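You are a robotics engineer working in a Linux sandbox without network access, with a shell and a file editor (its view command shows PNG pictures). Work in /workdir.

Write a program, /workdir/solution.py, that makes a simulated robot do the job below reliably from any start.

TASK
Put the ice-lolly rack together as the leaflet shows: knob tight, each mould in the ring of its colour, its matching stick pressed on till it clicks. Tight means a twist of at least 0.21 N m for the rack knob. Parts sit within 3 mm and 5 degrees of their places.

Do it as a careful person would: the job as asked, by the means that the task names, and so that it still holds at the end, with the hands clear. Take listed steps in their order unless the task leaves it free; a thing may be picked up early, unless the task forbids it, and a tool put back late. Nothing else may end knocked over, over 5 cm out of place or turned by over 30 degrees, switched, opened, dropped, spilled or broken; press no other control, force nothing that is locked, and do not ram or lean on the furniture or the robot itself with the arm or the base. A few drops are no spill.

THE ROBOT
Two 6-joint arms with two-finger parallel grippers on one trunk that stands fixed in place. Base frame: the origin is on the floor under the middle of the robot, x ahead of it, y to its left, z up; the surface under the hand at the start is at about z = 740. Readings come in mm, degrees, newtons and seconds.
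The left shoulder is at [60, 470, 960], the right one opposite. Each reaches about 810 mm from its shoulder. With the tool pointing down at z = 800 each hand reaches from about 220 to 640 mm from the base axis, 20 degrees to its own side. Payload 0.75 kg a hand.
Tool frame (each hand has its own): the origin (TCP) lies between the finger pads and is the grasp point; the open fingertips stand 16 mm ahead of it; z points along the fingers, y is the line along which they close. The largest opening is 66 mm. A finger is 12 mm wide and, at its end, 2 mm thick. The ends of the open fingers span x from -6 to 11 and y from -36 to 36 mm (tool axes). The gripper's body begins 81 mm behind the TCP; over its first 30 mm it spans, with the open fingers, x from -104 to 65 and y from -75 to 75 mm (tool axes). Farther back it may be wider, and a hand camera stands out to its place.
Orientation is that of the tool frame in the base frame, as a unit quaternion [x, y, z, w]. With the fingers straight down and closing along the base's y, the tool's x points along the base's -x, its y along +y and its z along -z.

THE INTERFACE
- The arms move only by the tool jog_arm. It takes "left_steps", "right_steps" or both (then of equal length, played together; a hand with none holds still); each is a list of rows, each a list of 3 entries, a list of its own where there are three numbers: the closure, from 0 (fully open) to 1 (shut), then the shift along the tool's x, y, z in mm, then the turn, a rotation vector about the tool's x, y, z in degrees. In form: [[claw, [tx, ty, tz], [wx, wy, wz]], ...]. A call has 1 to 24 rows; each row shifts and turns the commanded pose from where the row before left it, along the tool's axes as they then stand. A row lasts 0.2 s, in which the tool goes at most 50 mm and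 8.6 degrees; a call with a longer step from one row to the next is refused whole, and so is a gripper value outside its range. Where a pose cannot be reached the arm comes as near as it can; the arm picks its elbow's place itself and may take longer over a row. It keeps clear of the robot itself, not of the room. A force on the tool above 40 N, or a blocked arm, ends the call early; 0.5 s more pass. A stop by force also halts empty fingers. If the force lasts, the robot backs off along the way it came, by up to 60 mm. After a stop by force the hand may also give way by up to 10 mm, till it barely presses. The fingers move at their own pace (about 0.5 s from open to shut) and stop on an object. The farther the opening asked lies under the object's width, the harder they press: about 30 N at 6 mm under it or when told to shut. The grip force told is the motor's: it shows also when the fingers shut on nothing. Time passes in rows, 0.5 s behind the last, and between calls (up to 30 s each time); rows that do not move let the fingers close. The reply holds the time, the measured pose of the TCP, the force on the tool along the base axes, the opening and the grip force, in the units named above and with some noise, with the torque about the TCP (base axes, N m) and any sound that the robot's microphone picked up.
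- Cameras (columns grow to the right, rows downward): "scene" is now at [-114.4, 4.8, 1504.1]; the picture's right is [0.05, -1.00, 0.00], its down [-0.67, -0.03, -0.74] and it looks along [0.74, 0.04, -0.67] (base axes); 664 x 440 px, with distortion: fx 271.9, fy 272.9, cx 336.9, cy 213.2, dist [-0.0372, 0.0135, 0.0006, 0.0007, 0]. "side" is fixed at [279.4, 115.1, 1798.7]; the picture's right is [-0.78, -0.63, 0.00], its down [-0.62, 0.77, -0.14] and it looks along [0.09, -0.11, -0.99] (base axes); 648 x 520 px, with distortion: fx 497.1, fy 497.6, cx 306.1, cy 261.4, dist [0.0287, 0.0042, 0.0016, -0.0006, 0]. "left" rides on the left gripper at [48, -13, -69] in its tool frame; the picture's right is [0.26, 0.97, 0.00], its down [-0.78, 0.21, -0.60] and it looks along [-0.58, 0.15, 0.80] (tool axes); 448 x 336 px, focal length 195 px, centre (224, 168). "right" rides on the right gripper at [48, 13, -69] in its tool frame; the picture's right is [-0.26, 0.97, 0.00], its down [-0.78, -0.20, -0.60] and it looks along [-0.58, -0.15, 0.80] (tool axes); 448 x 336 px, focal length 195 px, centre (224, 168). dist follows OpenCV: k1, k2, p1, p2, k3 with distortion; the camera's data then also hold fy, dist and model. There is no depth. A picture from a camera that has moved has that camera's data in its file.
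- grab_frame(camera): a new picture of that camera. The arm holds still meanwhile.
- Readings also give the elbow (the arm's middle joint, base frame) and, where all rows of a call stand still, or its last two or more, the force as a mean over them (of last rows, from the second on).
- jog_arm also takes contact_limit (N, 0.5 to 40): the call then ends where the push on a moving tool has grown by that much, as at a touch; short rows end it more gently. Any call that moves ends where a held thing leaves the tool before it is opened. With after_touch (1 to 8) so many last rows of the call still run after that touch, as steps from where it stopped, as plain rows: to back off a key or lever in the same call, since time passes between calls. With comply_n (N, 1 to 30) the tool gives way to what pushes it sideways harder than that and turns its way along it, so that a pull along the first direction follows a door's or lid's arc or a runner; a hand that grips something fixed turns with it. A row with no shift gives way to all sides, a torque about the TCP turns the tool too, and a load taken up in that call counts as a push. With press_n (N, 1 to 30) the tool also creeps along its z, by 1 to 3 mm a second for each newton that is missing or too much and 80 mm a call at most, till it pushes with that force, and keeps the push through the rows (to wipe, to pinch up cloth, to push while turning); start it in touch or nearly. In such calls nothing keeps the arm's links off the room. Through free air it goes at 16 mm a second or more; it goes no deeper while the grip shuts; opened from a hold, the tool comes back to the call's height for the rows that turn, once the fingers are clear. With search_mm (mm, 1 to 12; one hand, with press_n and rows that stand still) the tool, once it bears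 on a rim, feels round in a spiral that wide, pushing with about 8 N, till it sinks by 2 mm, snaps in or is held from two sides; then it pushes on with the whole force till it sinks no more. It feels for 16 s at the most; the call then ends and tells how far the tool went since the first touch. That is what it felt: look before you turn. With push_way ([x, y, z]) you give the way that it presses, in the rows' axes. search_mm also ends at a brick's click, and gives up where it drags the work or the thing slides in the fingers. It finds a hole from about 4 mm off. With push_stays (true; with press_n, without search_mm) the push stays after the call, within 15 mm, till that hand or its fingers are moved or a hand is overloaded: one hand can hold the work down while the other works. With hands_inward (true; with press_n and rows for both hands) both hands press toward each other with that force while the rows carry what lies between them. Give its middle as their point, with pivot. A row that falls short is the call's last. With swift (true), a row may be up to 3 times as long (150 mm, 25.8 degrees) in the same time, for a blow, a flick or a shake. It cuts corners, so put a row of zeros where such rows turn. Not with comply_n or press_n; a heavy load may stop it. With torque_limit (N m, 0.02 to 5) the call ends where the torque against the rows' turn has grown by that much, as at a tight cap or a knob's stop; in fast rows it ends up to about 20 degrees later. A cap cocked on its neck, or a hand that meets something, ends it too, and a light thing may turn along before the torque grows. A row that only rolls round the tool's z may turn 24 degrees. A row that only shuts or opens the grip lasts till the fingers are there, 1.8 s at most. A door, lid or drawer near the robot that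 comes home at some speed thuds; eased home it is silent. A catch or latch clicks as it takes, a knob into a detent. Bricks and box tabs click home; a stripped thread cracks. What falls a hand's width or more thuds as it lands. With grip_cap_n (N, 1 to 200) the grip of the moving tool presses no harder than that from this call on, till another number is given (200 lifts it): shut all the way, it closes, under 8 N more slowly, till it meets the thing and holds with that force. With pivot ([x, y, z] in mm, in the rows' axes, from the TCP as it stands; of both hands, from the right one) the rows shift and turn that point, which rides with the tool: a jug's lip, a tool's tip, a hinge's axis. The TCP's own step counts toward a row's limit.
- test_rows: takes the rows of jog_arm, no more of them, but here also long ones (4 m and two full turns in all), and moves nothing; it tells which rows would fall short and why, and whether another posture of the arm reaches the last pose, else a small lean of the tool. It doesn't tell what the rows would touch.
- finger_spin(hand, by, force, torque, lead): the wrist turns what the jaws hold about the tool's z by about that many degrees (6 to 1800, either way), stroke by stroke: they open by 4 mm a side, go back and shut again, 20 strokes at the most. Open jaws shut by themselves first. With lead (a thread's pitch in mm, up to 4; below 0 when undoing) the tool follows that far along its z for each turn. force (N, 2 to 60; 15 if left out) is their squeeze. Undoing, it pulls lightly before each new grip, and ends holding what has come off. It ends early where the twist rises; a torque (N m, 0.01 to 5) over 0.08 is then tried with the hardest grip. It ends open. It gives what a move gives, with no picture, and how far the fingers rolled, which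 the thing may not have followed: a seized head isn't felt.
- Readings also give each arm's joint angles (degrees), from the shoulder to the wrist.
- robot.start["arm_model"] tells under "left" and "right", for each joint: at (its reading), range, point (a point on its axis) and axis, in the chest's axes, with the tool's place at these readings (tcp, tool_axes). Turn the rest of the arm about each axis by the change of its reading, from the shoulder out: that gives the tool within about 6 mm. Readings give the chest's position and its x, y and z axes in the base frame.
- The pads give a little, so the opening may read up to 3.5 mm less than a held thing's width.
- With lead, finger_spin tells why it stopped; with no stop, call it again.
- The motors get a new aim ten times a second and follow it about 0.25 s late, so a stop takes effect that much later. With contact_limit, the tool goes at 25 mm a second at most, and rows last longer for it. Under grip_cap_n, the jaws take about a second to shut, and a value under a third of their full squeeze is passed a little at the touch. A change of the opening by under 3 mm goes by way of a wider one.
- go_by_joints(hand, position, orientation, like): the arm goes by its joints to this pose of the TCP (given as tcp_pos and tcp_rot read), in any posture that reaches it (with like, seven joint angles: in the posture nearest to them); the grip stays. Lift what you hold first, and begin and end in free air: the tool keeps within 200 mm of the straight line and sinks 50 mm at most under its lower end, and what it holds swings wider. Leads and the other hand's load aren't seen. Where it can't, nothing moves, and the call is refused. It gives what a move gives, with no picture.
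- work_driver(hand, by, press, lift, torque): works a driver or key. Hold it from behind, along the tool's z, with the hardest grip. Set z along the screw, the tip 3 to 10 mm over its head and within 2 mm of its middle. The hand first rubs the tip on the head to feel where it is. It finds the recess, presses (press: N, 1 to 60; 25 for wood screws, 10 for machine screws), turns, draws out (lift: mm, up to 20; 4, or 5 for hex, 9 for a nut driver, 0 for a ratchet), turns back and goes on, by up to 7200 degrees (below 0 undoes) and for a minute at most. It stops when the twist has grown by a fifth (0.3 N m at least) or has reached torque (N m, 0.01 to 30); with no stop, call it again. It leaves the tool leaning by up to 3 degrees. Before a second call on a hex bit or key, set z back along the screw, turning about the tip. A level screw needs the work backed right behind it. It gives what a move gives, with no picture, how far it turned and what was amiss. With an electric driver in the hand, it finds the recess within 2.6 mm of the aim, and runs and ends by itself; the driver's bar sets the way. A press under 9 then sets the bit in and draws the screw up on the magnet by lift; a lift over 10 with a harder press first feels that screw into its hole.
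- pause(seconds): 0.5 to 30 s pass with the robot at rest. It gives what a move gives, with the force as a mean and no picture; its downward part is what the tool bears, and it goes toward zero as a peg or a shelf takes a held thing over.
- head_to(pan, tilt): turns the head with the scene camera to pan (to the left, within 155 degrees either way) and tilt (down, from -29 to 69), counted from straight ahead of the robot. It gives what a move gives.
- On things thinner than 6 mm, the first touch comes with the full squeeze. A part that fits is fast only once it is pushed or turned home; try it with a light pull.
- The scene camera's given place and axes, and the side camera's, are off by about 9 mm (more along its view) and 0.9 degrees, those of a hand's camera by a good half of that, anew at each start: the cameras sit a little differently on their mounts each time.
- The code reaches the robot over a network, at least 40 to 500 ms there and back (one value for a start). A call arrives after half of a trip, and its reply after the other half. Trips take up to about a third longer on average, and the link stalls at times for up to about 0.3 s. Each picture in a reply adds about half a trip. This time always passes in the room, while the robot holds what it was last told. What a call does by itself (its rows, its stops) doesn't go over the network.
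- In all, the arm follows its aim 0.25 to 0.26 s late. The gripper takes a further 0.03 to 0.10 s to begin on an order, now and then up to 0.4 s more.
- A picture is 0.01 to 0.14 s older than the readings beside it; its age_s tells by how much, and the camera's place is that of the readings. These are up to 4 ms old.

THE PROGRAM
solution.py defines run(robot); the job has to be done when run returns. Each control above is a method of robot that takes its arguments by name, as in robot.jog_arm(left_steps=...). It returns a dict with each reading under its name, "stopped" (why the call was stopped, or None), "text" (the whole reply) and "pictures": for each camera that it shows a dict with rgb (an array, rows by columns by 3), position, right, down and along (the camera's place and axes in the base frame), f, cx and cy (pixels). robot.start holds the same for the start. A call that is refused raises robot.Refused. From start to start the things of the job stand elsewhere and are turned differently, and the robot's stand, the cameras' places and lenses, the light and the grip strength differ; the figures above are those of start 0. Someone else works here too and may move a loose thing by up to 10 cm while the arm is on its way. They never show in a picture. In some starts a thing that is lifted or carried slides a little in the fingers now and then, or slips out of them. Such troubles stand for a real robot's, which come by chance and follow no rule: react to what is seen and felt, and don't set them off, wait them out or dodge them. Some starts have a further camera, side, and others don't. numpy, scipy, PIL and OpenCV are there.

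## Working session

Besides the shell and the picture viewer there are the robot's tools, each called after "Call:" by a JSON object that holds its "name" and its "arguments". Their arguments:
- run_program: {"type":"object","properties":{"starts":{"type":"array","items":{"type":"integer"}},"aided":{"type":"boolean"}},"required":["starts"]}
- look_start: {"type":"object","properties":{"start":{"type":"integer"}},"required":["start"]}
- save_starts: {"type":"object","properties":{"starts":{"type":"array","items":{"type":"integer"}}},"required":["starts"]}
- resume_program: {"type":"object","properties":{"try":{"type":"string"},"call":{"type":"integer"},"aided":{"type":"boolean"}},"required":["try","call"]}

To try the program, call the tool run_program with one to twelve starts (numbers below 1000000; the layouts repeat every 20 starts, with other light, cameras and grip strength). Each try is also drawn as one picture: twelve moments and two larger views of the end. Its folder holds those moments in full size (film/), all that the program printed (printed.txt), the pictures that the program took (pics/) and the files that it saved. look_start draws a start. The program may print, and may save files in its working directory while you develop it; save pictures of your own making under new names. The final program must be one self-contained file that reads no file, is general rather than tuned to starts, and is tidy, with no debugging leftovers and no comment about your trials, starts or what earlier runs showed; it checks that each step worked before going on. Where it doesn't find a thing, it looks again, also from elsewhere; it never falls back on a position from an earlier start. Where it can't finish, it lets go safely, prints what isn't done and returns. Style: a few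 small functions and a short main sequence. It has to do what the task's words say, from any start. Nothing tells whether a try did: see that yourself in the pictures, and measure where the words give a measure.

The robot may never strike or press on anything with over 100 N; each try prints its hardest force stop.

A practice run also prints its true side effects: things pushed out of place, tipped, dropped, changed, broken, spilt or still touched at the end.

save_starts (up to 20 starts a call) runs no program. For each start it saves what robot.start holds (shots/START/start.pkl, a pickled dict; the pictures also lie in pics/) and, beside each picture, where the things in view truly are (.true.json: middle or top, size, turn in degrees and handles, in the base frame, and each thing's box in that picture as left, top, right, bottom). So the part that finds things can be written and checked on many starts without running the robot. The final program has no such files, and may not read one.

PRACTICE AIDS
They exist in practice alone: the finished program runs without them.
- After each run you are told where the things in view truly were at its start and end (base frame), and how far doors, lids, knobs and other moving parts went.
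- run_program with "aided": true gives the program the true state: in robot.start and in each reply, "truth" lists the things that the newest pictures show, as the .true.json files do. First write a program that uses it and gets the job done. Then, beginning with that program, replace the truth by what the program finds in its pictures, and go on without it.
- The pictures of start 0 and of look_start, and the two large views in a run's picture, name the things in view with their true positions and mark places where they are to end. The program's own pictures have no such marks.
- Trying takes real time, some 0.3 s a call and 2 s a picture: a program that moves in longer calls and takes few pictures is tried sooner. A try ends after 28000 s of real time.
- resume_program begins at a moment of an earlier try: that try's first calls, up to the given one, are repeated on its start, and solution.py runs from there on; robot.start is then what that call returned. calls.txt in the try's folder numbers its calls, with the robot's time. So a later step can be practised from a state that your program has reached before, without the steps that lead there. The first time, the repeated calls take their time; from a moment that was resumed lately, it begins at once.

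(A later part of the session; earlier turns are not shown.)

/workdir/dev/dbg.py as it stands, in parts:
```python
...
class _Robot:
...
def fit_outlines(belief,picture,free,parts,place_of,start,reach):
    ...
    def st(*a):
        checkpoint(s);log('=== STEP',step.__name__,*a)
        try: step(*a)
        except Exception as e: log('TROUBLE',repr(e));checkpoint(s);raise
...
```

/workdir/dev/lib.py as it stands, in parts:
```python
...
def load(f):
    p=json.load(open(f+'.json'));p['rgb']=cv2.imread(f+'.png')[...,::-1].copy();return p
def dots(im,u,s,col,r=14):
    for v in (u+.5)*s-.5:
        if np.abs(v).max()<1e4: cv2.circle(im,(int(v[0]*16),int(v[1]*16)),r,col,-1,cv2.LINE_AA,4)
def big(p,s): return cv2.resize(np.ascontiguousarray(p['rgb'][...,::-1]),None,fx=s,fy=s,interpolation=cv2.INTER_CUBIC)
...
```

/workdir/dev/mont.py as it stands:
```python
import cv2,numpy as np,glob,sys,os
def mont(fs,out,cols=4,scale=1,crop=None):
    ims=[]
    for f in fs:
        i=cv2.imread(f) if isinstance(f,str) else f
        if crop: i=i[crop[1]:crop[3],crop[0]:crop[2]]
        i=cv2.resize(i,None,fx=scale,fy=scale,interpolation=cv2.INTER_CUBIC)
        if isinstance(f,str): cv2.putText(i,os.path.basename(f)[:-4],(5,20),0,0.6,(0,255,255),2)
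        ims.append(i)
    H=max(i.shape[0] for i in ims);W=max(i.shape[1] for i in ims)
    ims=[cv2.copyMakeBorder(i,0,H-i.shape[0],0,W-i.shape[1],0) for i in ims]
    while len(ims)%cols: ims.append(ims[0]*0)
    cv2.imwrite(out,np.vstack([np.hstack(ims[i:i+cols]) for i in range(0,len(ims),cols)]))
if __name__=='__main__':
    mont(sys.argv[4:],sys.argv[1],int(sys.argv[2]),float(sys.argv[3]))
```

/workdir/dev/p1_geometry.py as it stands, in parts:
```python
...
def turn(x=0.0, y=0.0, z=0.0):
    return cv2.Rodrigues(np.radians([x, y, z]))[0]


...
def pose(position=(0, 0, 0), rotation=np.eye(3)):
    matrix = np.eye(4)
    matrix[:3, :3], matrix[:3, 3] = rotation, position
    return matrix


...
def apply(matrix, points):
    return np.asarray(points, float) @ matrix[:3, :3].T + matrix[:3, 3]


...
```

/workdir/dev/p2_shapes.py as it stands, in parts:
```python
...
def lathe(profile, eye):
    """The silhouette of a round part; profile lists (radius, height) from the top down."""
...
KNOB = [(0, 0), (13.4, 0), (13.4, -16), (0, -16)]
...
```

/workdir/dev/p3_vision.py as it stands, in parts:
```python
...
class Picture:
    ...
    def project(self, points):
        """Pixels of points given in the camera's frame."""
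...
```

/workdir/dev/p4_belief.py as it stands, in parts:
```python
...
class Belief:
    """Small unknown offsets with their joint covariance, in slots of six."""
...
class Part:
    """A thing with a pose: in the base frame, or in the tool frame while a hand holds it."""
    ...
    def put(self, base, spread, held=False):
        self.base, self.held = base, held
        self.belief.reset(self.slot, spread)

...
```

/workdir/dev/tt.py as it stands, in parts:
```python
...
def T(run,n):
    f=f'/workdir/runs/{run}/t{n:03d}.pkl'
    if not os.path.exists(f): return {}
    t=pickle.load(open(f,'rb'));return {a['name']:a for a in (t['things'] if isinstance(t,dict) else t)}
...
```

```bash
cd /workdir/dev; cat dbg.py x0.py x1.py; cat lib.py ed.py tt.py sh.py; cat j6.py j8.py j3.py
```

```text
# ================= development only
import pickle as _pk, os as _os
np.set_printoptions(precision=1,suppress=True,linewidth=200)
_LOG=open('log.txt','w');_N=[0];_REC=[];_TRUTH={};_DYN=[]
def log(*a): print(f'[{_N[0]}]',*a,file=_LOG,flush=True)
class _Robot:
    def __init__(s,r): s._r=r;s.start=r.start;s.Refused=r.Refused
    def __getattr__(s,n):
        f=getattr(s._r,n)
        def g(**k):
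            _N[0]+=1
            o=f(**k)
            ex=[l for l in o['text'].split('\n') if not l.startswith(('left_','right_','chest','head ','head:','head,','clock','left joints allow','right joints allow','truth','stops so far'))]
            op={a:b for a,b in k.items() if 'steps' not in a and a not in('position','orientation','like','push_way','hand','pan','tilt')}
            h='right' if 'right_steps' in k or k.get('hand')=='right' else 'left'
            if n!='grab_frame' and (ex or o['stopped'] or op): log('!',n,op,ex,o.get(h+'_tcp_pos'),'F',o.get(h+'_wrist_force'),'T',o.get(h+'_ft_torque'),'w',o.get(h+'_grip_width'),'q6',o.get(h+'_joint angles',[0])[-1],'t',o['clock'])
            if n=='grab_frame':
                d=o['pictures'][k['camera']];cv2.imwrite(f'r{_N[0]:03d}.png',np.ascontiguousarray(d['rgb'][...,::-1]))
                _pk.dump({a:b for a,b in d.items() if a!='rgb'},open(f'c{_N[0]:03d}.pkl','wb'))
            t=o.get('truth')
            if t:
                for a in (t['things'] if isinstance(t,dict) else t): _TRUTH[a['name']]=a
                _pk.dump(t,open(f't{_N[0]:03d}.pkl','wb'))
            return o
        return g
def _dots(im,u,s,col,r=14):
    for v in (u+.5)*s-.5:
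        if np.abs(v).max()<1e4: cv2.circle(im,(int(v[0]*16),int(v[1]*16)),r,col,-1,cv2.LINE_AA,4)
_fit=fit_outlines
def fit_outlines(belief,picture,free,parts,place_of,start,reach):
    b0=place_of(belief.x)
    x,cov,sh=_fit(belief,picture,free,parts,place_of,start,reach)
    im=cv2.resize(np.ascontiguousarray(picture.data['rgb'][...,::-1]),None,fx=1.5,fy=1.5,interpolation=cv2.INTER_CUBIC)
    pl=place_of(x)
    for t,p in zip(parts,pl):
        o,e,n,g,v=picture.trace(p,t,2);u=picture.project(apply(p,o));_dots(im,u[g],1.5,(0,255,0));_dots(im,u[~g],1.5,(0,0,255))
    k=0
    while _os.path.exists(f'o{_N[0]:03d}_{k}.jpg'): k+=1
    cv2.imwrite(f'o{_N[0]:03d}_{k}.jpg',im)
    _REC.append(dict(n=_N[0],k=k,data={a:b for a,b in picture.data.items() if a!='rgb'},parts=[(t.name,t.colour,t.held,p,q) for t,p,q in zip(parts,b0,pl)],shares=sh))
    log('fit',*[f'{t.name}{"*" if t.held else ""} {s:.2f} d{(inv(a)@b)[:3,3]} at{t.pose(x)[:3,3]}{turn_of(t.pose(x)[:3,:3]) if not t.round else t.pose(x)[:3,2]*57.3};' for t,s,a,b in zip(parts,sh,b0,pl)])
    return x,cov,sh
def _after(cls,name,fn):
    old=getattr(cls,name)
    def new(s,*a,**k):
        r=old(s,*a,**k);fn(s,r,*a,**k);return r
    new.__name__=name;setattr(cls,name,new)
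def _m(s,r,*g,**k):
    t=s.tool();log(s.name[0],'move',g[-1][:3,3],'push%g'%k['push'] if k.get('push') else '','err',t[:3,3]-g[-1][:3,3],turn_of(t[:3,:3]@g[-1][:3,:3].T),'F',s.reply[s.name+'_wrist_force'],'w',s.width(),'t',s.reply['clock'])
    _DYN.append((_N[0],s.side,s.q,inverse(s.side,s.command),s.reply[s.name+'_wrist_force'],s.reply[s.name+'_ft_torque'],k.get('push',0)))
_after(Arm,'move',_m)
_after(Arm,'grip',lambda s,r,w:log(s.name[0],'grip',w,s.width(),s.reply[s.name+'_grip_force'],s.tool()[:3,3]))
_after(Arm,'twist',lambda s,r:log('twist',round(r,2),'F',s.reply[s.name+'_wrist_force'],s.q[5].round(1)))
_after(Job,'stands_upright',lambda s,r,a,p:(log('UPRIGHT',r,p.name,(inv(s.seat(p))@p.pose())[:3,3]),tr(p.name.replace(' ',' lolly '))))
_after(Job,'read_rings',lambda s,r:log('RINGS',s.rings))
Arm.__getstate__=lambda s:{k:v for k,v in s.__dict__.items() if k not in('robot',)}
def _parts(j): return [j.stand,j.plate,j.knob,*j.moulds.values(),*j.sticks.values()]
def checkpoint(job):
    st=dict(n=_N[0],x=job.belief.x,cov=job.belief.cov,used=job.belief.used,parts={p.name:{k:v for k,v in p.__dict__.items() if k not in('belief','shape')} for p in _parts(job)},
        arms=[{k:v for k,v in a.__dict__.items() if k not in('robot','belief','reply','heard')} for a in(job.left,job.right)],
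        replies=[{k:v for k,v in a.reply.items() if k not in('pictures','truth')} for a in(job.left,job.right)],rings=job.rings,start=job.robot.start0,
        loads={a.name:(p.name,s) for a,(p,s) in job.loads.items()})
    _pk.dump(st,open(f'ck{_N[0]:03d}.pkl','wb'));_pk.dump(_REC,open('rec.pkl','wb'));_pk.dump(_DYN,open('dyn.pkl','wb'))
def restore(robot,f):
    st=_pk.load(open(f,'rb'));robot.start=robot.start0=st['start'];job=Job(robot);_N[0]=st['n']
    job.belief.x[:]=st['x'];job.belief.cov[:]=st['cov'];job.belief.used=st['used'];job.rings=st['rings']
    for p in _parts(job): p.__dict__.update(st['parts'][p.name])
    for a,d,r in zip((job.left,job.right),st['arms'],st['replies']): a.__dict__.update(d);a.reply=r
    for a,(n,s) in st['loads'].items(): job.loads[getattr(job,a)]=[p for p in _parts(job) if p.name==n][0],s
    return job
def tr(*names):
    for n in names:
        for k,t in _TRUTH.items():
            if n in k: log('TRUTH',k,t['centre'],t['yaw'],t['tilt'])
_att=Hands.attempt
def _a(s,step,*a):
    def st(*a):
        checkpoint(s);log('=== STEP',step.__name__,*a)
        try: step(*a)
        except Exception as e: log('TROUBLE',repr(e));checkpoint(s);raise
    st.__name__=step.__name__
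    r=_att(s,st,*a);tr(*([a[0]+' lolly '] if a else ['stand','rack plate','knob']));return r
Hands.attempt=_a
_run=run
def run(robot):
    r=_Robot(robot);r.start0={k:v for k,v in robot.start.items() if k!='truth'}
    try: _run(r)
    except Exception:
        import traceback;log(traceback.format_exc());print(traceback.format_exc()[-120:])
    finally: _pk.dump(_REC,open('rec.pkl','wb'));_pk.dump(_DYN,open('dyn.pkl','wb'));log('END')

def at_call(robot,run,ck,n):
    s0=robot.start;r=_Robot(robot)
    job=restore(r,f'/workdir/runs/{run}/ck{ck:03d}.pkl');_N[0]=n
    for a in (job.left,job.right):
        a.reply=s0;a.q=inverse(a.side,a.reading())
        d=[d for d in _pk.load(open(f'/workdir/runs/{run}/dyn.pkl','rb')) if d[0]==n and d[1]==a.side]
        if d: a.command=forward(a.side,d[0][3])
    return job
def guard(f):
    def run(robot):
        try: f(robot)
        except Exception:
            import traceback;log(traceback.format_exc());print(traceback.format_exc()[-300:])
        log('END')
    return run
@guard
def run(robot):
    job=at_call(robot,'014_start1',575,568)
    arm=job.right;stick=job.sticks['green'];mould=job.moulds['green']
    seat=raised(mould.pose(), STICK_RISE - MOULD_RISE)
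    class Done(Exception): pass
    def go(x,y,h,push,rot=(0,0,0),piv=43):
        P=pose((0,0,-piv))
        job.carry(arm,stick,pose((x,y,h))@seat@P@pose(rotation=turn(*rot))@inv(P),step=2,free=False,push=push)
        tr('green lolly');h=job.height(arm,stick,seat);log('h',h)
        if h<4.5: raise Done
    try:
        log('twist')
        for a in (10,20,0,-10,-20,0): go(0,0,5,3,(0,0,a))
        log('rock about cap')
        for a in np.radians(np.arange(0,361,45)): go(0,0,5,3,(5*np.cos(a),5*np.sin(a),0))
        log('rock about bottom')
        for a in np.radians(np.arange(0,361,45)): go(0,0,5,3,(5*np.cos(a),5*np.sin(a),0),125)
    except Done: pass
    try: go(0,0,3,3)
    except Done: pass
    try: go(0,0,0,6)
    except Done: pass
import glob,json,pickle,sys,os
_d=os.path.dirname(os.path.abspath(__file__))
for _f in sorted(glob.glob(_d+'/p[0-9]_*.py')): exec(compile(open(_f).read(),_f,'exec'))
from mont import mont
np.set_printoptions(precision=2,suppress=True,linewidth=200)
def load(f):
    p=json.load(open(f+'.json'));p['rgb']=cv2.imread(f+'.png')[...,::-1].copy();return p
def dots(im,u,s,col,r=14):
    for v in (u+.5)*s-.5:
        if np.abs(v).max()<1e4: cv2.circle(im,(int(v[0]*16),int(v[1]*16)),r,col,-1,cv2.LINE_AA,4)
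def big(p,s): return cv2.resize(np.ascontiguousarray(p['rgb'][...,::-1]),None,fx=s,fy=s,interpolation=cv2.INTER_CUBIC)
def nominal(s):
    a=np.array([-.5765,.1532*s,.8026]);r=np.array([.2562*s,.9666,0]);a/=norm(a);r-=a*(r@a);r/=norm(r)
    return pose([47.75,-12.8*s,-69.05],np.c_[r,np.cross(a,r),a])
def sub(f,*pairs):
    s=open(f).read()
    for a,b in pairs:
        assert s.count(a)==1,(f,a,s.count(a))
        s=s.replace(a,b)
    open(f,'w').write(s)
def cut(f,a,b,new):
    s=open(f).read();i=s.index(a);j=s.index(b,i) if b else len(s)
    open(f,'w').write(s[:i]+new+s[j:])
import pickle,sys,os
def T(run,n):
    f=f'/workdir/runs/{run}/t{n:03d}.pkl'
    if not os.path.exists(f): return {}
    t=pickle.load(open(f,'rb'));return {a['name']:a for a in (t['things'] if isinstance(t,dict) else t)}
if __name__=='__main__':
    run=sys.argv[1];a,b=int(sys.argv[2]),int(sys.argv[3])
    last=None
    for n in range(a,b+1):
        t=T(run,n);s=' | '.join(f"{k[:14]} {v['centre']} y{v['yaw']} t{v['tilt']}" for k,v in t.items() if any(w in k for w in sys.argv[4:]))
        if s!=last: print(n,s)
        last=s
import sys,re
out=''
for l in open(sys.argv[1]):
    l=l.rstrip()
    if 'TRUTH' in l: out+=' |'+re.sub(r'\.0','',l.split('TRUTH')[1].replace(' lolly ',' ').replace(',',''))
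    elif re.match(r'\[\d+\] h ',l): out+=' h%.1f'%float(l.split()[-1])
    else: out+='\n'+re.sub(r' +',' ',re.sub(r' w [\d.]+ t [\d.]+','',l))[:170]
print(out)
from lib import *
from multiprocessing import Pool
SH={'stick':STICK,'mould':MOULD}
def cases(d):
    R=pickle.load(open(d+'/rec.pkl','rb'));out=[];cast={};cam='L'
    L=open(d+'/log.txt').read();nr=min([int(l[1:l.index(']')]) for l in L.split('\n') if 'STEP meet_rack' in l] or [9999])
    for r in R:
        if r.get('k',0) or not os.path.exists(f"{d}/r{r['n']:03d}.png"): continue
        cam='L' if r['n']<=nr else 'R'
        name,col,held,_,P=r['parts'][0]
        if held: continue
        data=dict(r['data']);data['rgb']=cv2.imread(f"{d}/r{r['n']:03d}.png")[...,::-1].copy()
        if col=='white' and cam not in cast and r['shares'][0]>.5: cast[cam]=Picture(data).cast(P)
        if col!='white' and r['shares'][0]>.45 and norm(P[:3,3])>170: out.append((d,r['n'],name,col,P,data,cast.get(cam,1)))
    return out
def one(a):
    (d,n,name,col,P,data,cast),wb,hues=a
    HUES.update(hues)
    pic=Picture(data,cast if wb else 1);rng=np.random.default_rng(n);res=[]
    for k in range(3):
        b=Belief(1);p=Part(b,name,col,SH.get(name.split()[-1],KNOB),0);off=np.r_[rng.uniform(-25,25,2),0];p.put(P@pose(off),standing(33))
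        st=b.x.copy();st[p.slot],f=pic.seek(p.pose(),p,66)
        if wb!=1: st[:3]+=max(sorted(grid(12,3).tolist(),key=norm),key=lambda c:pic.trace(p.pose(st)@pose(c),p,3)[3].mean())
        x,cov,sh=fit_outlines(b,pic,p.slot,[p],lambda x:[p.pose(x)],st,12)
        res.append((norm(st[:2]+off[:2]),norm(x[:2]+off[:2]),sh[0],f))
    return name,d,n,np.array(res)
if __name__=='__main__':
    C=[c for d in sorted(glob.glob('../runs/014_*'))+glob.glob('../runs/013_start[16]*') for c in cases(d)]
    H0=dict(HUES)
    for wb,h in ((1,H0),(2,H0),(0,H0)):
        with Pool(os.cpu_count()) as p: R=p.map(one,[(c,wb,h) for c in C])
        print('wb',wb)
        for nm in sorted({r[0] for r in R}):
            a=np.concatenate([r[3] for r in R if r[0]==nm])
            print(f'  {nm:13} n{len(a)} seekmax {a[:,0].max():.0f} bad {(a[:,1]>4).sum()} share {a[:,2].min():.2f}/{a[:,2].mean():.2f} f {a[:,3].min():.2f}/{a[:,3].mean():.2f}',end='\n' if 'stick' in nm or 'knob' in nm else ' |')
        print([(r[1][8:],r[2],r[0],r[3][:,1].max().round()) for r in R if r[3][:,1].max()>4 or r[3][:,0].max()>9])
from lib import *
from tt import T
for kind in ('plate','mould','knob'):
  rows=[]
  for d in sorted(glob.glob('../runs/%s_*'%sys.argv[1])):
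    R=pickle.load(open(d+'/rec.pkl','rb'))
    for r in R:
        names=[p[0] for p in r['parts']]
        if len(names)==2 and kind in names[0] and r['parts'][0][2]:
            S,P=[p[4] for p in r['parts']];W=inv(P)@S
            s=apply(W,(0,0,{'plate':-3,'mould':-41,'knob':-19}[kind]))
            t=T(d[8:],r['n'])
            try:
                a=t[{'plate':'lolly rack plate','knob':'rack knob'}.get(kind) or names[0].replace(' ',' lolly ')];b=t['lolly stand' if kind=='plate' else 'lolly rack plate']
            except KeyError: continue
            td=turn(z=-(b['yaw']+90))@(np.array(a['centre'])-b['centre'])+(0,0,22 if kind=='plate' else -3)
            lo,hi={'plate':(52,80),'mould':(44,70),'knob':(19,60)}[kind]
            if lo<s[2]<hi: rows.append([int(d.split('start')[1]),*(td-s),*(W[:2,2]*57.3),a['tilt'],(a['yaw']-b['yaw']-yaw_of(W)) if kind=='plate' else 0])
  rows=np.array(rows);print(kind,len(rows),rows.mean(0)[1:],rows.std(0)[1:])
  for s in np.unique(rows[:,0]): print('  ',s,rows[rows[:,0]==s].mean(0)[1:])
from lib import *
from tt import T
recs=[]
for d in sorted(glob.glob('../runs/014_*')):
    R=pickle.load(open(d+'/rec.pkl','rb'))
    for r in R:
        names=[p[0] for p in r['parts']]
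        if len(names)==3 and 'stick' in names[0] and 'mould' in names[1]:
            data=dict(r['data']);data['rgb']=cv2.imread(f"{d}/r{r['n']:03d}.png")[...,::-1].copy()
            recs.append((d,r,Picture(data)))
def test(prof):
    out=[]
    for d,r,pic in recs[1::2]:
        S,M,P=[p[4] for p in r['parts']];c=r['parts'][0][1]
        b=Belief(1);st=Part(b,'s',c,prof,0);st.put(S,(3,3,3,.3,.3,.1))
        x,cov,sh=fit_outlines(b,pic,st.slot,[st],lambda x:[st.pose(x)],b.x,5)
        W=inv(P);s=apply(W@st.pose(x),(0,0,-44.5));m=apply(W@M,(0,0,-41))
        t=T(d[8:],r['n']);a=t[c+' lolly stick'];bb=t[c+' lolly mould'];pl=t['lolly rack plate']
        td=turn(z=-(pl['yaw']+90))@(np.array(a['centre'])-bb['centre'])
        out.append([*(td-(s-m)),sh[0]])
    out=np.array(out);print(prof[1:],out.mean(0),out.std(0))
def P(r=20,t=-35,b=-43,h=7.5,n=6.2): return [(0,0),(h,0),(h,-4),(n,-8),(n,t),(r,t),(r,b),(0,b)]
for p in (P(),P(19.7),P(19.5),P(19.5,b=-42.5),P(19.5,b=-43.5),P(19.7,h=7.2),P(19.5,t=-36,b=-44)): test(p)
```

```bash
cd /workdir/dev; python3 -c "
from tt import T
t=T('014_start1',30)
for k,v in t.items():
    if 'knob' in k or 'plate' in k or 'stand' in k or 'red' in k or 'lolly' not in k: print(k,{a:b for a,b in v.items() if a!='name'})
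"; cat > k3.py <<'E'
from lib import *
from tt import T
recs=[]
for d in sorted(glob.glob('../runs/014_*'))+sorted(glob.glob('../runs/013_*')):
    try: R=pickle.load(open(d+'/rec.pkl','rb'))
    except: continue
    for r in R:
        names=[p[0] for p in r['parts']]
        if len(names)==2 and 'knob' in names[0] and r['parts'][0][2]:
            data=dict(r['data']);data['rgb']=cv2.imread(f"{d}/r{r['n']:03d}.png")[...,::-1].copy()
            recs.append((d,r,Picture(data)))
print(len(recs))
def test(prof,show=False):
    out=[]
    for d,r,pic in recs:
        S,P=[p[4] for p in r['parts']]
        b=Belief(1);st=Part(b,'s','teal',prof,0);st.put(S,(3,3,3,.3,.3,.1))
        x,cov,sh=fit_outlines(b,pic,st.slot,[st],lambda x:[st.pose(x)],b.x,5)
        W=inv(P);s=apply(W@st.pose(x),(0,0,-19))
        t=T(d[8:],r['n'])
        try: a=t['rack knob'];pl=t['lolly rack plate']
        except KeyError: continue
        td=turn(z=-(pl['yaw']+90))@(np.array(a['centre'])-pl['centre'])+(0,0,-3)
        out.append([*(td-s),sh[0]])
        if show: print(d[8:],r['n'],s,td-s,round(sh[0],2),a['tilt'],(W@st.pose(x))[:2,2]*57.3)
    out=np.array(out);print(prof[1:],out.mean(0),out.std(0))
def P(r=13.4,b=-16): return [(0,0),(r,0),(r,b),(0,b)]
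test(P(),True)
for p in (P(13),P(12.8),P(13,-15),P(13,-17),P(13,-14),P(12.6,-15)): test(p)
E
python3 k3.py
```

```text
lolly stand {'centre': [308.0, -28.0, 774.0], 'size': [210.0, 140.0, 68.0], 'yaw': -90.0, 'tilt': 0, 'foot_top_z': [740.0, 808.0]}
lolly rack plate {'centre': [627.0, 230.0, 770.0], 'size': [210.0, 132.0, 5.0], 'yaw': -90.0, 'tilt': 0, 'foot_top_z': [768.0, 773.0]}
red lolly mould {'centre': [497.0, 230.0, 789.0], 'size': [34.0, 34.0, 82.0], 'yaw': 180.0, 'tilt': 0, 'foot_top_z': [748.0, 830.0]}
rack knob {'centre': [627.0, 85.0, 767.0], 'size': [28.0, 28.0, 38.0], 'yaw': 180.0, 'tilt': 0, 'foot_top_z': [748.0, 786.0]}
red lolly stick {'centre': [444.0, -355.0, 807.0], 'size': [40.0, 40.0, 89.0], 'yaw': 165.0, 'tilt': 0, 'foot_top_z': [763.0, 852.0]}
stick block {'centre': [496.0, -297.0, 774.0], 'size': [210.0, 145.0, 68.0], 'yaw': -105.0, 'tilt': 0, 'foot_top_z': [740.0, 808.0]}
57
014_start1 131 [ 0.3  42.32 39.67] [-2.3   3.68  2.33] 0.88 0 [0.06 0.68]
014_start1 134 [ 2.67 42.49 29.21] [-2.67  3.51  1.79] 0.92 0 [-0.43  0.51]
014_start1 137 [ 1.85 44.02 16.59] [-2.85  3.98  2.41] 0.92 1 [-0.06 -0.24]
014_start1 150 [ 0.9   0.51 51.41] [-0.9   1.49  3.59] 0.9 0 [-0.3  -0.29]
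014_start1 153 [ 0.82 -1.48 40.53] [-0.82  1.48  3.47] 0.88 0 [-0.34  0.04]
014_start1 157 [ 0.27 -1.08 27.82] [-1.27  1.08  4.18] 0.88 0 [-0.12  0.09]
014_start1 159 [ 1.11 -1.32 57.48] [-1.11  1.32  4.52] 0.87 2 [-0.27  0.32]
014_start1 162 [ 0.46 -0.56 40.41] [-1.46  1.56  3.59] 0.94 2 [-0.1   0.18]
014_start1 166 [ 0.66 -0.48 24.09] [-0.66  1.48  3.91] 0.81 4 [-0.07  0.15]
014_start2 95 [-0.66 43.63 38.06] [-0.45  3.45  4.94] 0.19 0 [0.09 0.47]
014_start2 98 [-2.31 44.54 28.54] [0.12 3.45 3.46] 0.22 0 [0.19 1.28]
014_start2 101 [-2.47 44.52 18.43] [0.36 2.48 2.57] 0.17 2 [-0.24  0.83]
014_start2 114 [-3.7  -1.34 49.11] [-2.37  1.82  3.89] 0.78 0 [0.32 0.51]
014_start2 117 [-0.94  0.42 35.41] [-2.22  1.31  4.59] 0.71 0 [-0.05 -0.09]
014_start2 121 [ 0.33 -0.54 27.6 ] [-2.41  1.37  4.4 ] 0.74 0 [-0.4  -0.17]
014_start2 123 [-0.34  0.91 56.26] [-0.74 -0.    2.74] 0.65 6 [-0.4  -0.07]
014_start2 126 [ 0.86 -0.63 42.88] [-0.86  0.63  4.12] 0.64 6 [0.21 0.25]
014_start2 130 [ 0.53  0.53 26.03] [-1.61  0.38  3.97] 0.71 5 [-0.11 -0.11]
014_start3 93 [-0.77 43.98 44.37] [-2.73  0.92  1.63] 0.58 1 [-0.9   1.05]
014_start3 96 [-0.73 44.71 28.28] [-3.01  2.18  1.72] 0.67 0 [-0.56  0.24]
014_start3 99 [-0.92 46.51 17.81] [-1.95  1.5   1.19] 0.58 1 [-0.55  0.13]
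014_start3 112 [-1.02 -0.09 50.41] [-1.08  0.84  3.59] 0.82 0 [0.12 0.61]
014_start3 115 [ 0.59  0.15 36.26] [-1.7   0.73  3.74] 0.82 0 [-0.24  0.31]
014_start3 119 [ 0.4  -0.41 25.27] [-1.51  1.28  3.73] 0.85 0 [-0.18 -0.02]
014_start4 77 [-1.65 45.5  39.4 ] [-0.46  1.49  4.6 ] 0.26 1 [-0.09  0.6 ]
014_start4 80 [-1.04 44.47 28.54] [-1.07  2.53  4.46] 0.38 0 [-0.35  0.7 ]
014_start4 83 [-1.49 46.34 15.77] [-0.7   1.65  4.23] 0.33 1 [-0.04 -0.19]
014_start4 96 [ 0.85  0.99 50.22] [-2.1   1.92  3.78] 0.87 0 [ 0.   -0.24]
014_start4 99 [ 1.34 -0.48 39.  ] [-2.42  1.39  4.  ] 0.84 0 [-0.17 -0.14]
014_start4 103 [-0.06 -0.63 27.74] [-2.02  1.45  4.26] 0.79 0 [-0.14 -0.01]
014_start4 105 [ 1.22 -0.19 53.15] [-2.3   1.1   3.85] 0.82 0 [-0.17 -0.31]
014_start4 108 [-0.48 -0.88 39.68] [-2.59  1.61  4.32] 0.78 1 [ 0.02 -0.  ]
014_start4 112 [ 0.16 -0.86 27.68] [-2.24  1.68  4.32] 0.79 1 [-0.26  0.11]
014_start5 99 [ 0.36 44.93 41.45] [-1.56  1.1   1.55] 0.42 0 [0.03 0.53]
014_start5 102 [-1.94 43.5  28.35] [-2.26  2.59  1.65] 0.46 0 [-0.15  0.25]
014_start5 105 [-0.23 44.67 17.32] [-1.95  2.37  1.68] 0.42 1 [-0.41 -0.17]
014_start5 118 [ 2.06  1.67 52.15] [-2.01  1.33  3.85] 0.73 0 [-0.19  0.28]
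014_start5 121 [ 0.6   0.83 36.16] [-1.55  2.19  3.84] 0.85 0 [-0.05  0.04]
014_start5 125 [ 0.8  -0.12 23.03] [-0.79  1.12  2.97] 0.73 0 [-0.03 -0.25]
014_start7 93 [ 0.44 44.81 38.61] [-1.26  2.18  4.39] 0.29 1 [-0.34  0.52]
014_start7 96 [-1.18 43.7  28.91] [-0.64  3.28  5.09] 0.21 1 [-0.02  0.42]
014_start7 99 [ 2.09 44.3  21.07] [-2.91  2.69  1.93] 0.42 1 [-0.78  0.65]
014_start7 112 [ 0.51  0.75 46.98] [-2.57  2.22  4.02] 0.84 0 [0.22 0.43]
014_start7 115 [ 2.06 -0.92 38.58] [-2.07  1.92  4.42] 0.81 0 [-0.21  0.24]
014_start7 119 [ 1.81 -1.07 22.29] [-1.81  1.07  3.71] 0.82 0 [-0.31 -0.06]
013_start10 86 [-0.43 38.78 43.35] [0.49 3.32 0.65] 0.39 1 [0.53 0.94]
013_start10 89 [ 1.84 44.15 29.66] [-2.06  1.94  1.34] 0.58 1 [-0.04  0.56]
013_start10 94 [ 0.73 41.97 18.1 ] [-0.95  4.12  0.9 ] 0.42 1 [-0.53  0.44]
013_start10 107 [ 2.35  0.   49.32] [-2.49  1.99  3.68] 0.9 0 [-0.7   0.25]
013_start10 110 [-0.16  0.09 35.03] [-1.97  1.76  3.97] 0.84 1 [-0.12  0.16]
013_start10 115 [ 1.22 -0.37 24.61] [-2.36  2.29  4.39] 0.84 1 [-0.49 -0.02]
013_start6 86 [-0.71 43.4  41.34] [-1.93  3.53  0.66] 0.4 1 [0.26 0.11]
013_start6 89 [-2.19 43.21 29.93] [-0.38  1.73  4.07] 0.44 1 [-0.48  3.01]
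013_start6 94 [-0.61 44.06 17.76] [-0.03  2.95  4.24] 0.46 3 [-0.66  0.75]
013_start6 107 [ 0.44 -0.12 49.78] [-1.47  1.08  4.22] 0.65 0 [0.17 0.53]
013_start6 110 [ 0.94  0.97 37.71] [-2.05  1.99  4.29] 0.73 1 [-0.17  0.04]
013_start6 115 [ 1.24 -0.63 22.39] [-2.28  1.59  3.61] 0.71 0 [-0.18 -0.02]
[(13.4, 0), (13.4, -16), (0, -16)] [-1.6   1.91  3.39  0.65] [0.86 0.92 1.17 0.22]
[(13, 0), (13, -16), (0, -16)] [-1.08  1.52  2.54  0.65] [0.84 0.99 1.08 0.21]
[(12.8, 0), (12.8, -16), (0, -16)] [-0.84  1.36  2.13  0.65] [0.81 1.11 1.18 0.22]
[(13, 0), (13, -15), (0, -15)] [-0.8   1.32  2.32  0.66] [0.83 1.15 1.28 0.21]
[(13, 0), (13, -17), (0, -17)] [-1.18  1.69  2.7   0.63] [0.91 1.   1.03 0.23]
[(13, 0), (13, -14), (0, -14)] [-0.52  0.91  2.01  0.68] [1.03 1.36 1.49 0.22]
[(12.6, 0), (12.6, -15), (0, -15)] [-0.25  0.94  1.42  0.64] [1.02 1.37 1.62 0.21]
```

```bash
cd /workdir/dev; cat > k4.py <<'E'
from lib import *
from tt import T
ims=[]
for run,n in (('014_start1',131),('014_start1',150),('014_start3',112),('014_start4',96),('014_start2',95),('014_start7',112)):
    d='../runs/'+run
    r=[r for r in pickle.load(open(d+'/rec.pkl','rb')) if r['n']==n][0]
    data=dict(r['data']);data['rgb']=cv2.imread(f"{d}/r{n:03d}.png")[...,::-1].copy();pic=Picture(data)
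    S=r['parts'][0][4];c=pic.project(apply(S,(0,0,-15)))
    s=5;im=big(data,s)
    o=lathe(KNOB,inv(S)[:3,3]);dots(im,pic.project(apply(S,o[:,0])),s,(0,0,255),24)
    x,y=(c*s).astype(int);ims.append(im[y-250:y+250,x-250:x+250])
cv2.imwrite('/tmp/k.png',np.vstack([np.hstack(ims[:3]),np.hstack(ims[3:])]))
E
python3 k4.py
```

```text
(no output)
```

View /tmp/k.png

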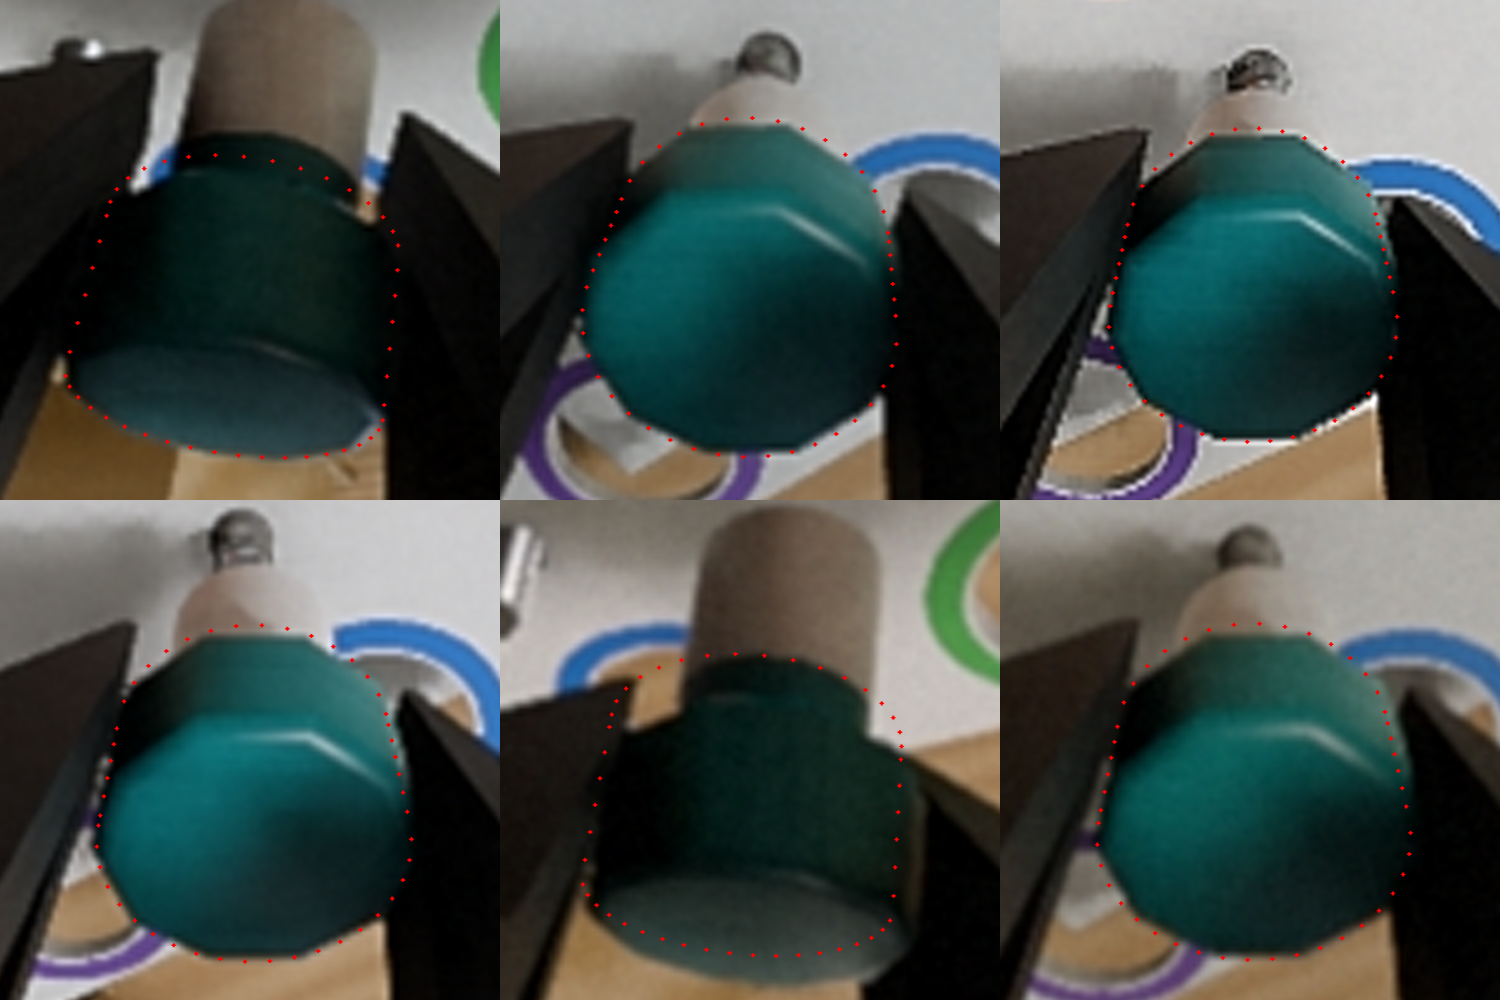

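```bash
cd /workdir/dev; python3 - <<'E'
s=open('k3.py').read()
s=s[:s.index('def P(')]
s+='''
def P(r=13.4,b=-12,n=9.5,e=-18): return [(0,0),(r,0),(r,b),(n,b),(n,e),(0,e)]
for p in (P(),P(b=-11),P(b=-13),P(13.6),P(13.2),P(e=-16),P(e=-20),P(n=8.5),P(n=10.5),P(13.2,-11),P(13.2,-13)): test(p)
'''
open('k3.py','w').write(s)
E
python3 k3.py
```

```text
57
[(13.4, 0), (13.4, -12), (9.5, -12), (9.5, -18), (0, -18)] [-0.49  0.67  2.06  0.52] [0.96 1.02 1.34 0.13]
[(13.4, 0), (13.4, -11), (9.5, -11), (9.5, -18), (0, -18)] [-0.16  0.42  1.69  0.54] [1.14 1.2  1.51 0.12]
[(13.4, 0), (13.4, -13), (9.5, -13), (9.5, -18), (0, -18)] [-0.69  0.79  2.41  0.53] [0.77 0.79 1.19 0.14]
[(13.6, 0), (13.6, -12), (9.5, -12), (9.5, -18), (0, -18)] [-0.72  0.79  2.5   0.53] [0.8  0.91 1.24 0.13]
[(13.2, 0), (13.2, -12), (9.5, -12), (9.5, -18), (0, -18)] [-0.29  0.52  1.61  0.52] [1.2  1.13 1.53 0.12]
[(13.4, 0), (13.4, -12), (9.5, -12), (9.5, -16), (0, -16)] [-0.55  0.58  1.88  0.53] [1.08 1.2  1.09 0.12]
[(13.4, 0), (13.4, -12), (9.5, -12), (9.5, -20), (0, -20)] [-0.14  0.2   1.64  0.56] [1.1  1.17 1.02 0.13]
[(13.4, 0), (13.4, -12), (8.5, -12), (8.5, -18), (0, -18)] [-0.5   0.55  2.02  0.5 ] [1.01 0.95 1.28 0.11]
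[(13.4, 0), (13.4, -12), (10.5, -12), (10.5, -18), (0, -18)] [-0.28  0.74  1.8   0.58] [1.16 1.44 1.17 0.17]
[(13.2, 0), (13.2, -11), (9.5, -11), (9.5, -18), (0, -18)] [0.02 0.29 1.28 0.55] [1.38 1.31 1.77 0.12]
[(13.2, 0), (13.2, -13), (9.5, -13), (9.5, -18), (0, -18)] [-0.38  0.66  1.95  0.53] [0.84 0.91 1.31 0.13]
```

```bash
cd /workdir/dev; python3 - <<'E'
s=open('k3.py').read()
s=s[:s.index('def P(')]
s=s.replace("out.append([*(td-s),sh[0]])","out.append([*(td-s),sh[0],s[1]>20])").replace("print(prof[1:],out.mean(0),out.std(0))","print(prof[1:-1],*[(out[out[:,4]==k,:4].mean(0),out[out[:,4]==k,:4].std(0)) for k in (0,1)])")
s+='''
def P(r=13.4,b=-16): return [(0,0),(r,0),(r,b),(0,b)]
for r in (13.4,13.1,12.8):
  for b in (-14,-13,-12): test(P(r,b))
test([(0,0),(13.3,0),(13.3,-13),(9.5,-20),(0,-20)])
test([(0,0),(12.5,0),(13.3,-1),(13.3,-13),(0,-13)])
'''
open('k3.py','w').write(s)
E
python3 k3.py | sed 's/array//g'
```

```text
57
[(13.4, 0), (13.4, -14)] (([-0.85,  0.78,  2.87,  0.86]), ([0.43, 0.44, 0.36, 0.08])) (([-1.08,  2.09,  2.8 ,  0.44]), ([1.02, 1.33, 1.82, 0.19]))
[(13.4, 0), (13.4, -13)] (([-0.37,  0.36,  2.24,  0.85]), ([0.4 , 0.44, 0.39, 0.07])) (([-1.23,  2.1 ,  2.29,  0.43]), ([0.89, 1.53, 1.29, 0.17]))
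[(13.4, 0), (13.4, -12)] (([ 0.13, -0.06,  1.62,  0.84]), ([0.39, 0.44, 0.44, 0.08])) (([-1.41,  1.92,  2.4 ,  0.43]), ([0.98, 1.26, 1.35, 0.15]))
[(13.1, 0), (13.1, -14)] (([-0.23,  0.37,  1.76,  0.84]), ([0.39, 0.46, 0.35, 0.07])) (([-1.37,  1.79,  2.66,  0.46]), ([1.15, 1.59, 1.88, 0.2 ]))
[(13.1, 0), (13.1, -13)] (([ 0.26, -0.01,  1.16,  0.84]), ([0.37, 0.45, 0.41, 0.07])) (([-1.28,  2.23,  2.31,  0.46]), ([1.01, 1.43, 1.32, 0.19]))
[(13.1, 0), (13.1, -12)] (([ 0.72, -0.4 ,  0.58,  0.82]), ([0.43, 0.47, 0.56, 0.07])) (([-1.4 ,  2.16,  2.52,  0.41]), ([0.93, 1.04, 1.46, 0.21]))
[(12.8, 0), (12.8, -14)] (([ 0.39, -0.04,  0.66,  0.82]), ([0.37, 0.48, 0.39, 0.08])) (([-1.11,  2.12,  2.33,  0.45]), ([0.96, 1.48, 1.68, 0.21]))
[(12.8, 0), (12.8, -13)] (([ 0.88, -0.39,  0.08,  0.82]), ([0.38, 0.48, 0.45, 0.07])) (([-1.19,  2.1 ,  2.2 ,  0.44]), ([1.06, 1.46, 1.37, 0.2 ]))
[(12.8, 0), (12.8, -12)] (([ 1.21, -0.67, -0.34,  0.8 ]), ([0.76, 0.59, 1.07, 0.09])) (([-1.34,  2.2 ,  2.37,  0.43]), ([0.9 , 0.67, 1.43, 0.2 ]))
[(13.3, 0), (13.3, -13), (9.5, -20)] (([-0.16,  0.24,  1.88,  0.85]), ([0.39, 0.43, 0.39, 0.08])) (([-0.54,  0.74,  1.87,  0.49]), ([1.34, 1.76, 1.49, 0.15]))
[(12.5, 0), (13.3, -1), (13.3, -13)] (([ 0.25, -0.1 ,  0.47,  0.83]), ([0.38, 0.44, 0.45, 0.07])) (([-0.99,  2.01,  2.03,  0.44]), ([1.22, 1.64, 1.43, 0.18]))
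```

```bash
cd /workdir/dev; cat j1.py; python3 j1.py 014 | cut -c1-200 | head -50
```

```text
import re,sys,glob
from tt import T
for d in sorted(glob.glob('../runs/%s_*'%sys.argv[1])):
    L=open(d+'/log.txt').read().split('=== STEP ')
    for s in L:
        if not s.startswith('fit_stick'): continue
        col=s.split()[1]
        ls=s.split('\n');k=[i for i,l in enumerate(ls) if 'mould' in l and 'fit' in l and '*' in l]
        if not k: continue
        mv=[l for l in ls[k[-1]+1:]]
        out=[];
        for l in mv:
            if 'grip' in l or 'TROUBLE' in l: break
            m=re.match(r'\[(\d+)\] r move \[(.*?)\] (push\d+)? ?err \[(.*?)\] \[(.*?)\] F \[(.*?)\]',l)
            if m: out.append((int(m[1]),[float(v) for v in m[2].split()],m[3],[float(v) for v in m[4].split()],[float(v) for v in m[5].split()]))
        z0=out[0][1][2]-30
        mx=max(int((o[2] or 'push0')[4:]) for o in out)
        o=[o for o in out if o[1][2]+o[3][2]-z0<9][0]
        p=[o for o in out if o[1][2]+o[3][2]-z0>9][-1]
        t=T(d[8:],p[0]);a=t[col+' lolly stick'];b=t[col+' lolly mould']
        print(d[12:],col[:3],'maxpush',mx,'n',p[0],'xy',p[1][:2],'h %.0f'%(p[1][2]+p[3][2]-z0),'err',p[3][:2],p[4],'| h %.0f'%(o[1][2]+o[3][2]-z0),o[3][:2],'true d',[u-v for u,v in zip(a['centre'][:2],b['centre'][:2])],'t',a['tilt'],b['tilt'],'yaw',a['yaw'],b['yaw'])
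start1 pur maxpush 21 n 494 xy [349.8, -83.4] h 10 err [0.1, 0.7] [0.2, 0.1, 0.1] | h 6 [0.6, 1.3] true d [-1.0, 0.0] t 0 0 yaw 165.0 -174.0
start1 blu maxpush 6 n 533 xy [351.6, -17.0] h 10 err [0.3, 0.6] [0.4, -0.1, -0.1] | h 5 [0.2, 1.0] true d [-1.0, 0.0] t 0 0 yaw 165.0 -179.0
start1 gre maxpush 24 n 566 xy [351.5, 48.1] h 13 err [-0.4, 0.7] [0.1, 0.2, 0.2] | h 8 [-0.5, 0.3] true d [-1.0, 1.0] t 1 0 yaw 165.0 -177.0
start1 yel maxpush 3 n 622 xy [267.7, -82.6] h 10 err [1.0, 0.2] [0.0, -0.2, -0.1] | h 4 [0.8, 0.3] true d [1.0, 1.0] t 0 0 yaw 165.0 -180.0
start1 ora maxpush 3 n 653 xy [268.6, -16.2] h 14 err [0.3, 0.1] [0.3, 0.0, -0.2] | h 8 [0.3, 0.2] true d [-1.0, 0.0] t 1 0 yaw 165.0 -179.0
start1 red maxpush 24 n 685 xy [268.1, 49.1] h 18 err [0.3, 0.2] [0.4, -0.0, 0.0] | h 8 [-0.0, 0.1] true d [0.0, 0.0] t 0 0 yaw 165.0 -180.0
start2 pur maxpush 6 n 484 xy [330.3, -94.9] h 14 err [0.8, 0.1] [0.2, 0.0, -0.0] | h 9 [0.5, -0.2] true d [0.0, 1.0] t 0 1 yaw -175.0 -177.0
start2 blu maxpush 6 n 518 xy [337.2, -28.8] h 14 err [0.8, -0.1] [0.1, 0.1, 0.3] | h 8 [0.6, -0.0] true d [-1.0, 0.0] t 0 1 yaw -175.0 -177.0
start2 gre maxpush 6 n 553 xy [344.2, 37.3] h 9 err [0.5, -0.0] [0.4, -0.3, -0.0] | h 6 [0.7, 0.4] true d [0.0, 0.0] t 0 0 yaw -175.0 -175.0
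start2 yel maxpush 3 n 585 xy [248.2, -87.2] h 12 err [0.8, 0.2] [0.0, -0.1, -0.2] | h 6 [0.7, 1.0] true d [1.0, 1.0] t 1 0 yaw -175.0 -179.0
start2 ora maxpush 6 n 618 xy [253.9, -21.8] h 9 err [0.9, -0.2] [0.2, -0.1, 0.1] | h 4 [0.7, 0.0] true d [0.0, 0.0] t 1 0 yaw -177.0 -177.0
start2 red maxpush 24 n 650 xy [260.5, 44.4] h 15 err [-0.0, 1.4] [0.4, -0.0, 0.2] | h 6 [-0.3, -0.1] true d [-1.0, 1.0] t 1 0 yaw -175.0 -178.0
start3 pur maxpush 6 n 469 xy [344.6, -91.7] h 9 err [0.5, 0.5] [0.1, -0.1, -0.2] | h 4 [0.5, 0.3] true d [0.0, 0.0] t 0 0 yaw -178.0 -174.0
start3 blu maxpush 6 n 502 xy [351.9, -26.9] h 9 err [0.1, 0.6] [0.2, 0.1, 0.2] | h 5 [0.1, 0.4] true d [-1.0, 0.0] t 1 0 yaw -179.0 -179.0
start3 gre maxpush 3 n 535 xy [358.3, 39.9] h 13 err [0.9, 0.3] [0.2, -0.3, -0.1] | h 7 [0.3, 0.1] true d [0.0, 0.0] t 0 0 yaw -178.0 -179.0
start3 yel maxpush 6 n 569 xy [261.8, -82.9] h 12 err [1.7, 1.0] [0.4, -0.2, -0.1] | h 8 [1.3, 1.2] true d [0.0, 1.0] t 2 0 yaw -179.0 -178.0
start3 ora maxpush 6 n 604 xy [267.9, -19.2] h 9 err [0.9, 0.8] [0.2, -0.1, -0.4] | h 4 [0.3, 0.9] true d [1.0, 0.0] t 1 0 yaw -179.0 -179.0
start3 red maxpush 3 n 637 xy [274.8, 48.6] h 13 err [0.7, 0.6] [-0.0, -0.0, -0.1] | h 7 [0.7, 0.8] true d [0.0, 0.0] t 0 0 yaw -179.0 -169.0
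start4 pur maxpush 18 n 466 xy [331.4, -85.5] h 14 err [0.5, -0.4] [0.2, -0.3, -0.0] | h 9 [0.3, -0.4] true d [0.0, 0.0] t 0 0 yaw 177.0 -177.0
start4 blu maxpush 6 n 504 xy [337.1, -19.6] h 10 err [0.8, -0.3] [0.3, -0.0, 0.1] | h 5 [0.9, -0.1] true d [0.0, 0.0] t 0 0 yaw 177.0 -176.0
start4 gre maxpush 24 n 537 xy [342.4, 45.5] h 11 err [1.6, -0.4] [-0.0, -0.3, -0.2] | h 6 [1.8, -1.1] true d [-1.0, 1.0] t 0 0 yaw 177.0 -173.0
start4 yel maxpush 6 n 589 xy [248.5, -79.4] h 13 err [0.4, 0.2] [0.3, -0.1, -0.2] | h 9 [0.5, 0.1] true d [0.0, 0.0] t 1 0 yaw 177.0 -177.0
start4 ora maxpush 24 n 623 xy [254.1, -13.6] h 9 err [0.3, -0.0] [0.4, -0.4, 0.2] | h 6 [0.9, 0.5] true d [-1.0, 0.0] t 1 0 yaw 177.0 -177.0
start4 red maxpush 6 n 673 xy [259.6, 51.9] h 12 err [1.3, -0.1] [0.2, -0.1, -0.2] | h 8 [1.0, -0.1] true d [0.0, 0.0] t 0 0 yaw 177.0 -177.0
start5 pur maxpush 6 n 501 xy [349.5, -102.2] h 11 err [1.0, 0.7] [0.2, -0.2, -0.2] | h 5 [0.3, 0.5] true d [0.0, 0.0] t 0 0 yaw 177.0 -179.0
start5 blu maxpush 3 n 534 xy [346.3, -37.3] h 12 err [0.8, 0.8] [0.3, -0.4, 0.2] | h 6 [0.4, 0.8] true d [0.0, 0.0] t 0 0 yaw 177.0 -179.0
start5 gre maxpush 6 n 566 xy [345.5, 29.4] h 13 err [0.2, 0.4] [0.2, -0.2, 0.1] | h 8 [-0.0, 0.5] true d [0.0, 0.0] t 1 0 yaw 177.0 179.0
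start5 yel maxpush 6 n 600 xy [265.6, -105.2] h 11 err [0.1, 0.9] [0.2, 0.1, 0.3] | h 5 [0.6, 0.6] true d [0.0, 1.0] t 1 0 yaw 177.0 -179.0
start5 ora maxpush 6 n 634 xy [263.6, -39.7] h 10 err [0.2, 0.2] [-0.1, 0.1, 0.2] | h 5 [0.2, 0.1] true d [-1.0, 0.0] t 1 0 yaw 177.0 -179.0
start5 red maxpush 3 n 667 xy [261.4, 26.1] h 11 err [0.6, 0.3] [0.4, -0.1, 0.1] | h 6 [0.9, 0.6] true d [0.0, 0.0] t 0 0 yaw 177.0 -179.0
start7 pur maxpush 3 n 474 xy [360.4, -76.3] h 13 err [0.5, 1.0] [0.1, -0.2, 0.3] | h 8 [0.8, 0.7] true d [0.0, 0.0] t 0 0 yaw -176.0 -175.0
start7 blu maxpush 6 n 507 xy [361.5, -11.5] h 10 err [0.7, 0.7] [0.2, -0.2, 0.1] | h 5 [0.1, 0.4] true d [0.0, 0.0] t 0 0 yaw 174.0 -180.0
start7 gre maxpush 3 n 540 xy [362.3, 54.4] h 10 err [0.0, 0.4] [0.1, -0.1, 0.1] | h 2 [-0.3, -0.0] true d [-1.0, 0.0] t 1 1 yaw -176.0 -179.0
start7 yel maxpush 6 n 587 xy [276.9, -77.3] h 10 err [0.9, 0.8] [0.3, -0.1, -0.3] | h 5 [0.1, 0.0] true d [0.0, 1.0] t 1 0 yaw -176.0 180.0
start7 ora maxpush 24 n 619 xy [277.1, -10.7] h 11 err [-0.9, 0.1] [-0.1, 0.1, 0.1] | h 7 [-0.6, 0.1] true d [-2.0, 0.0] t 1 0 yaw -176.0 -175.0
start7 red maxpush 6 n 671 xy [277.5, 54.9] h 14 err [0.7, 0.0] [0.4, 0.1, -0.4] | h 9 [0.8, 0.0] true d [0.0, 0.0] t 0 0 yaw -177.0 -176.0
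```

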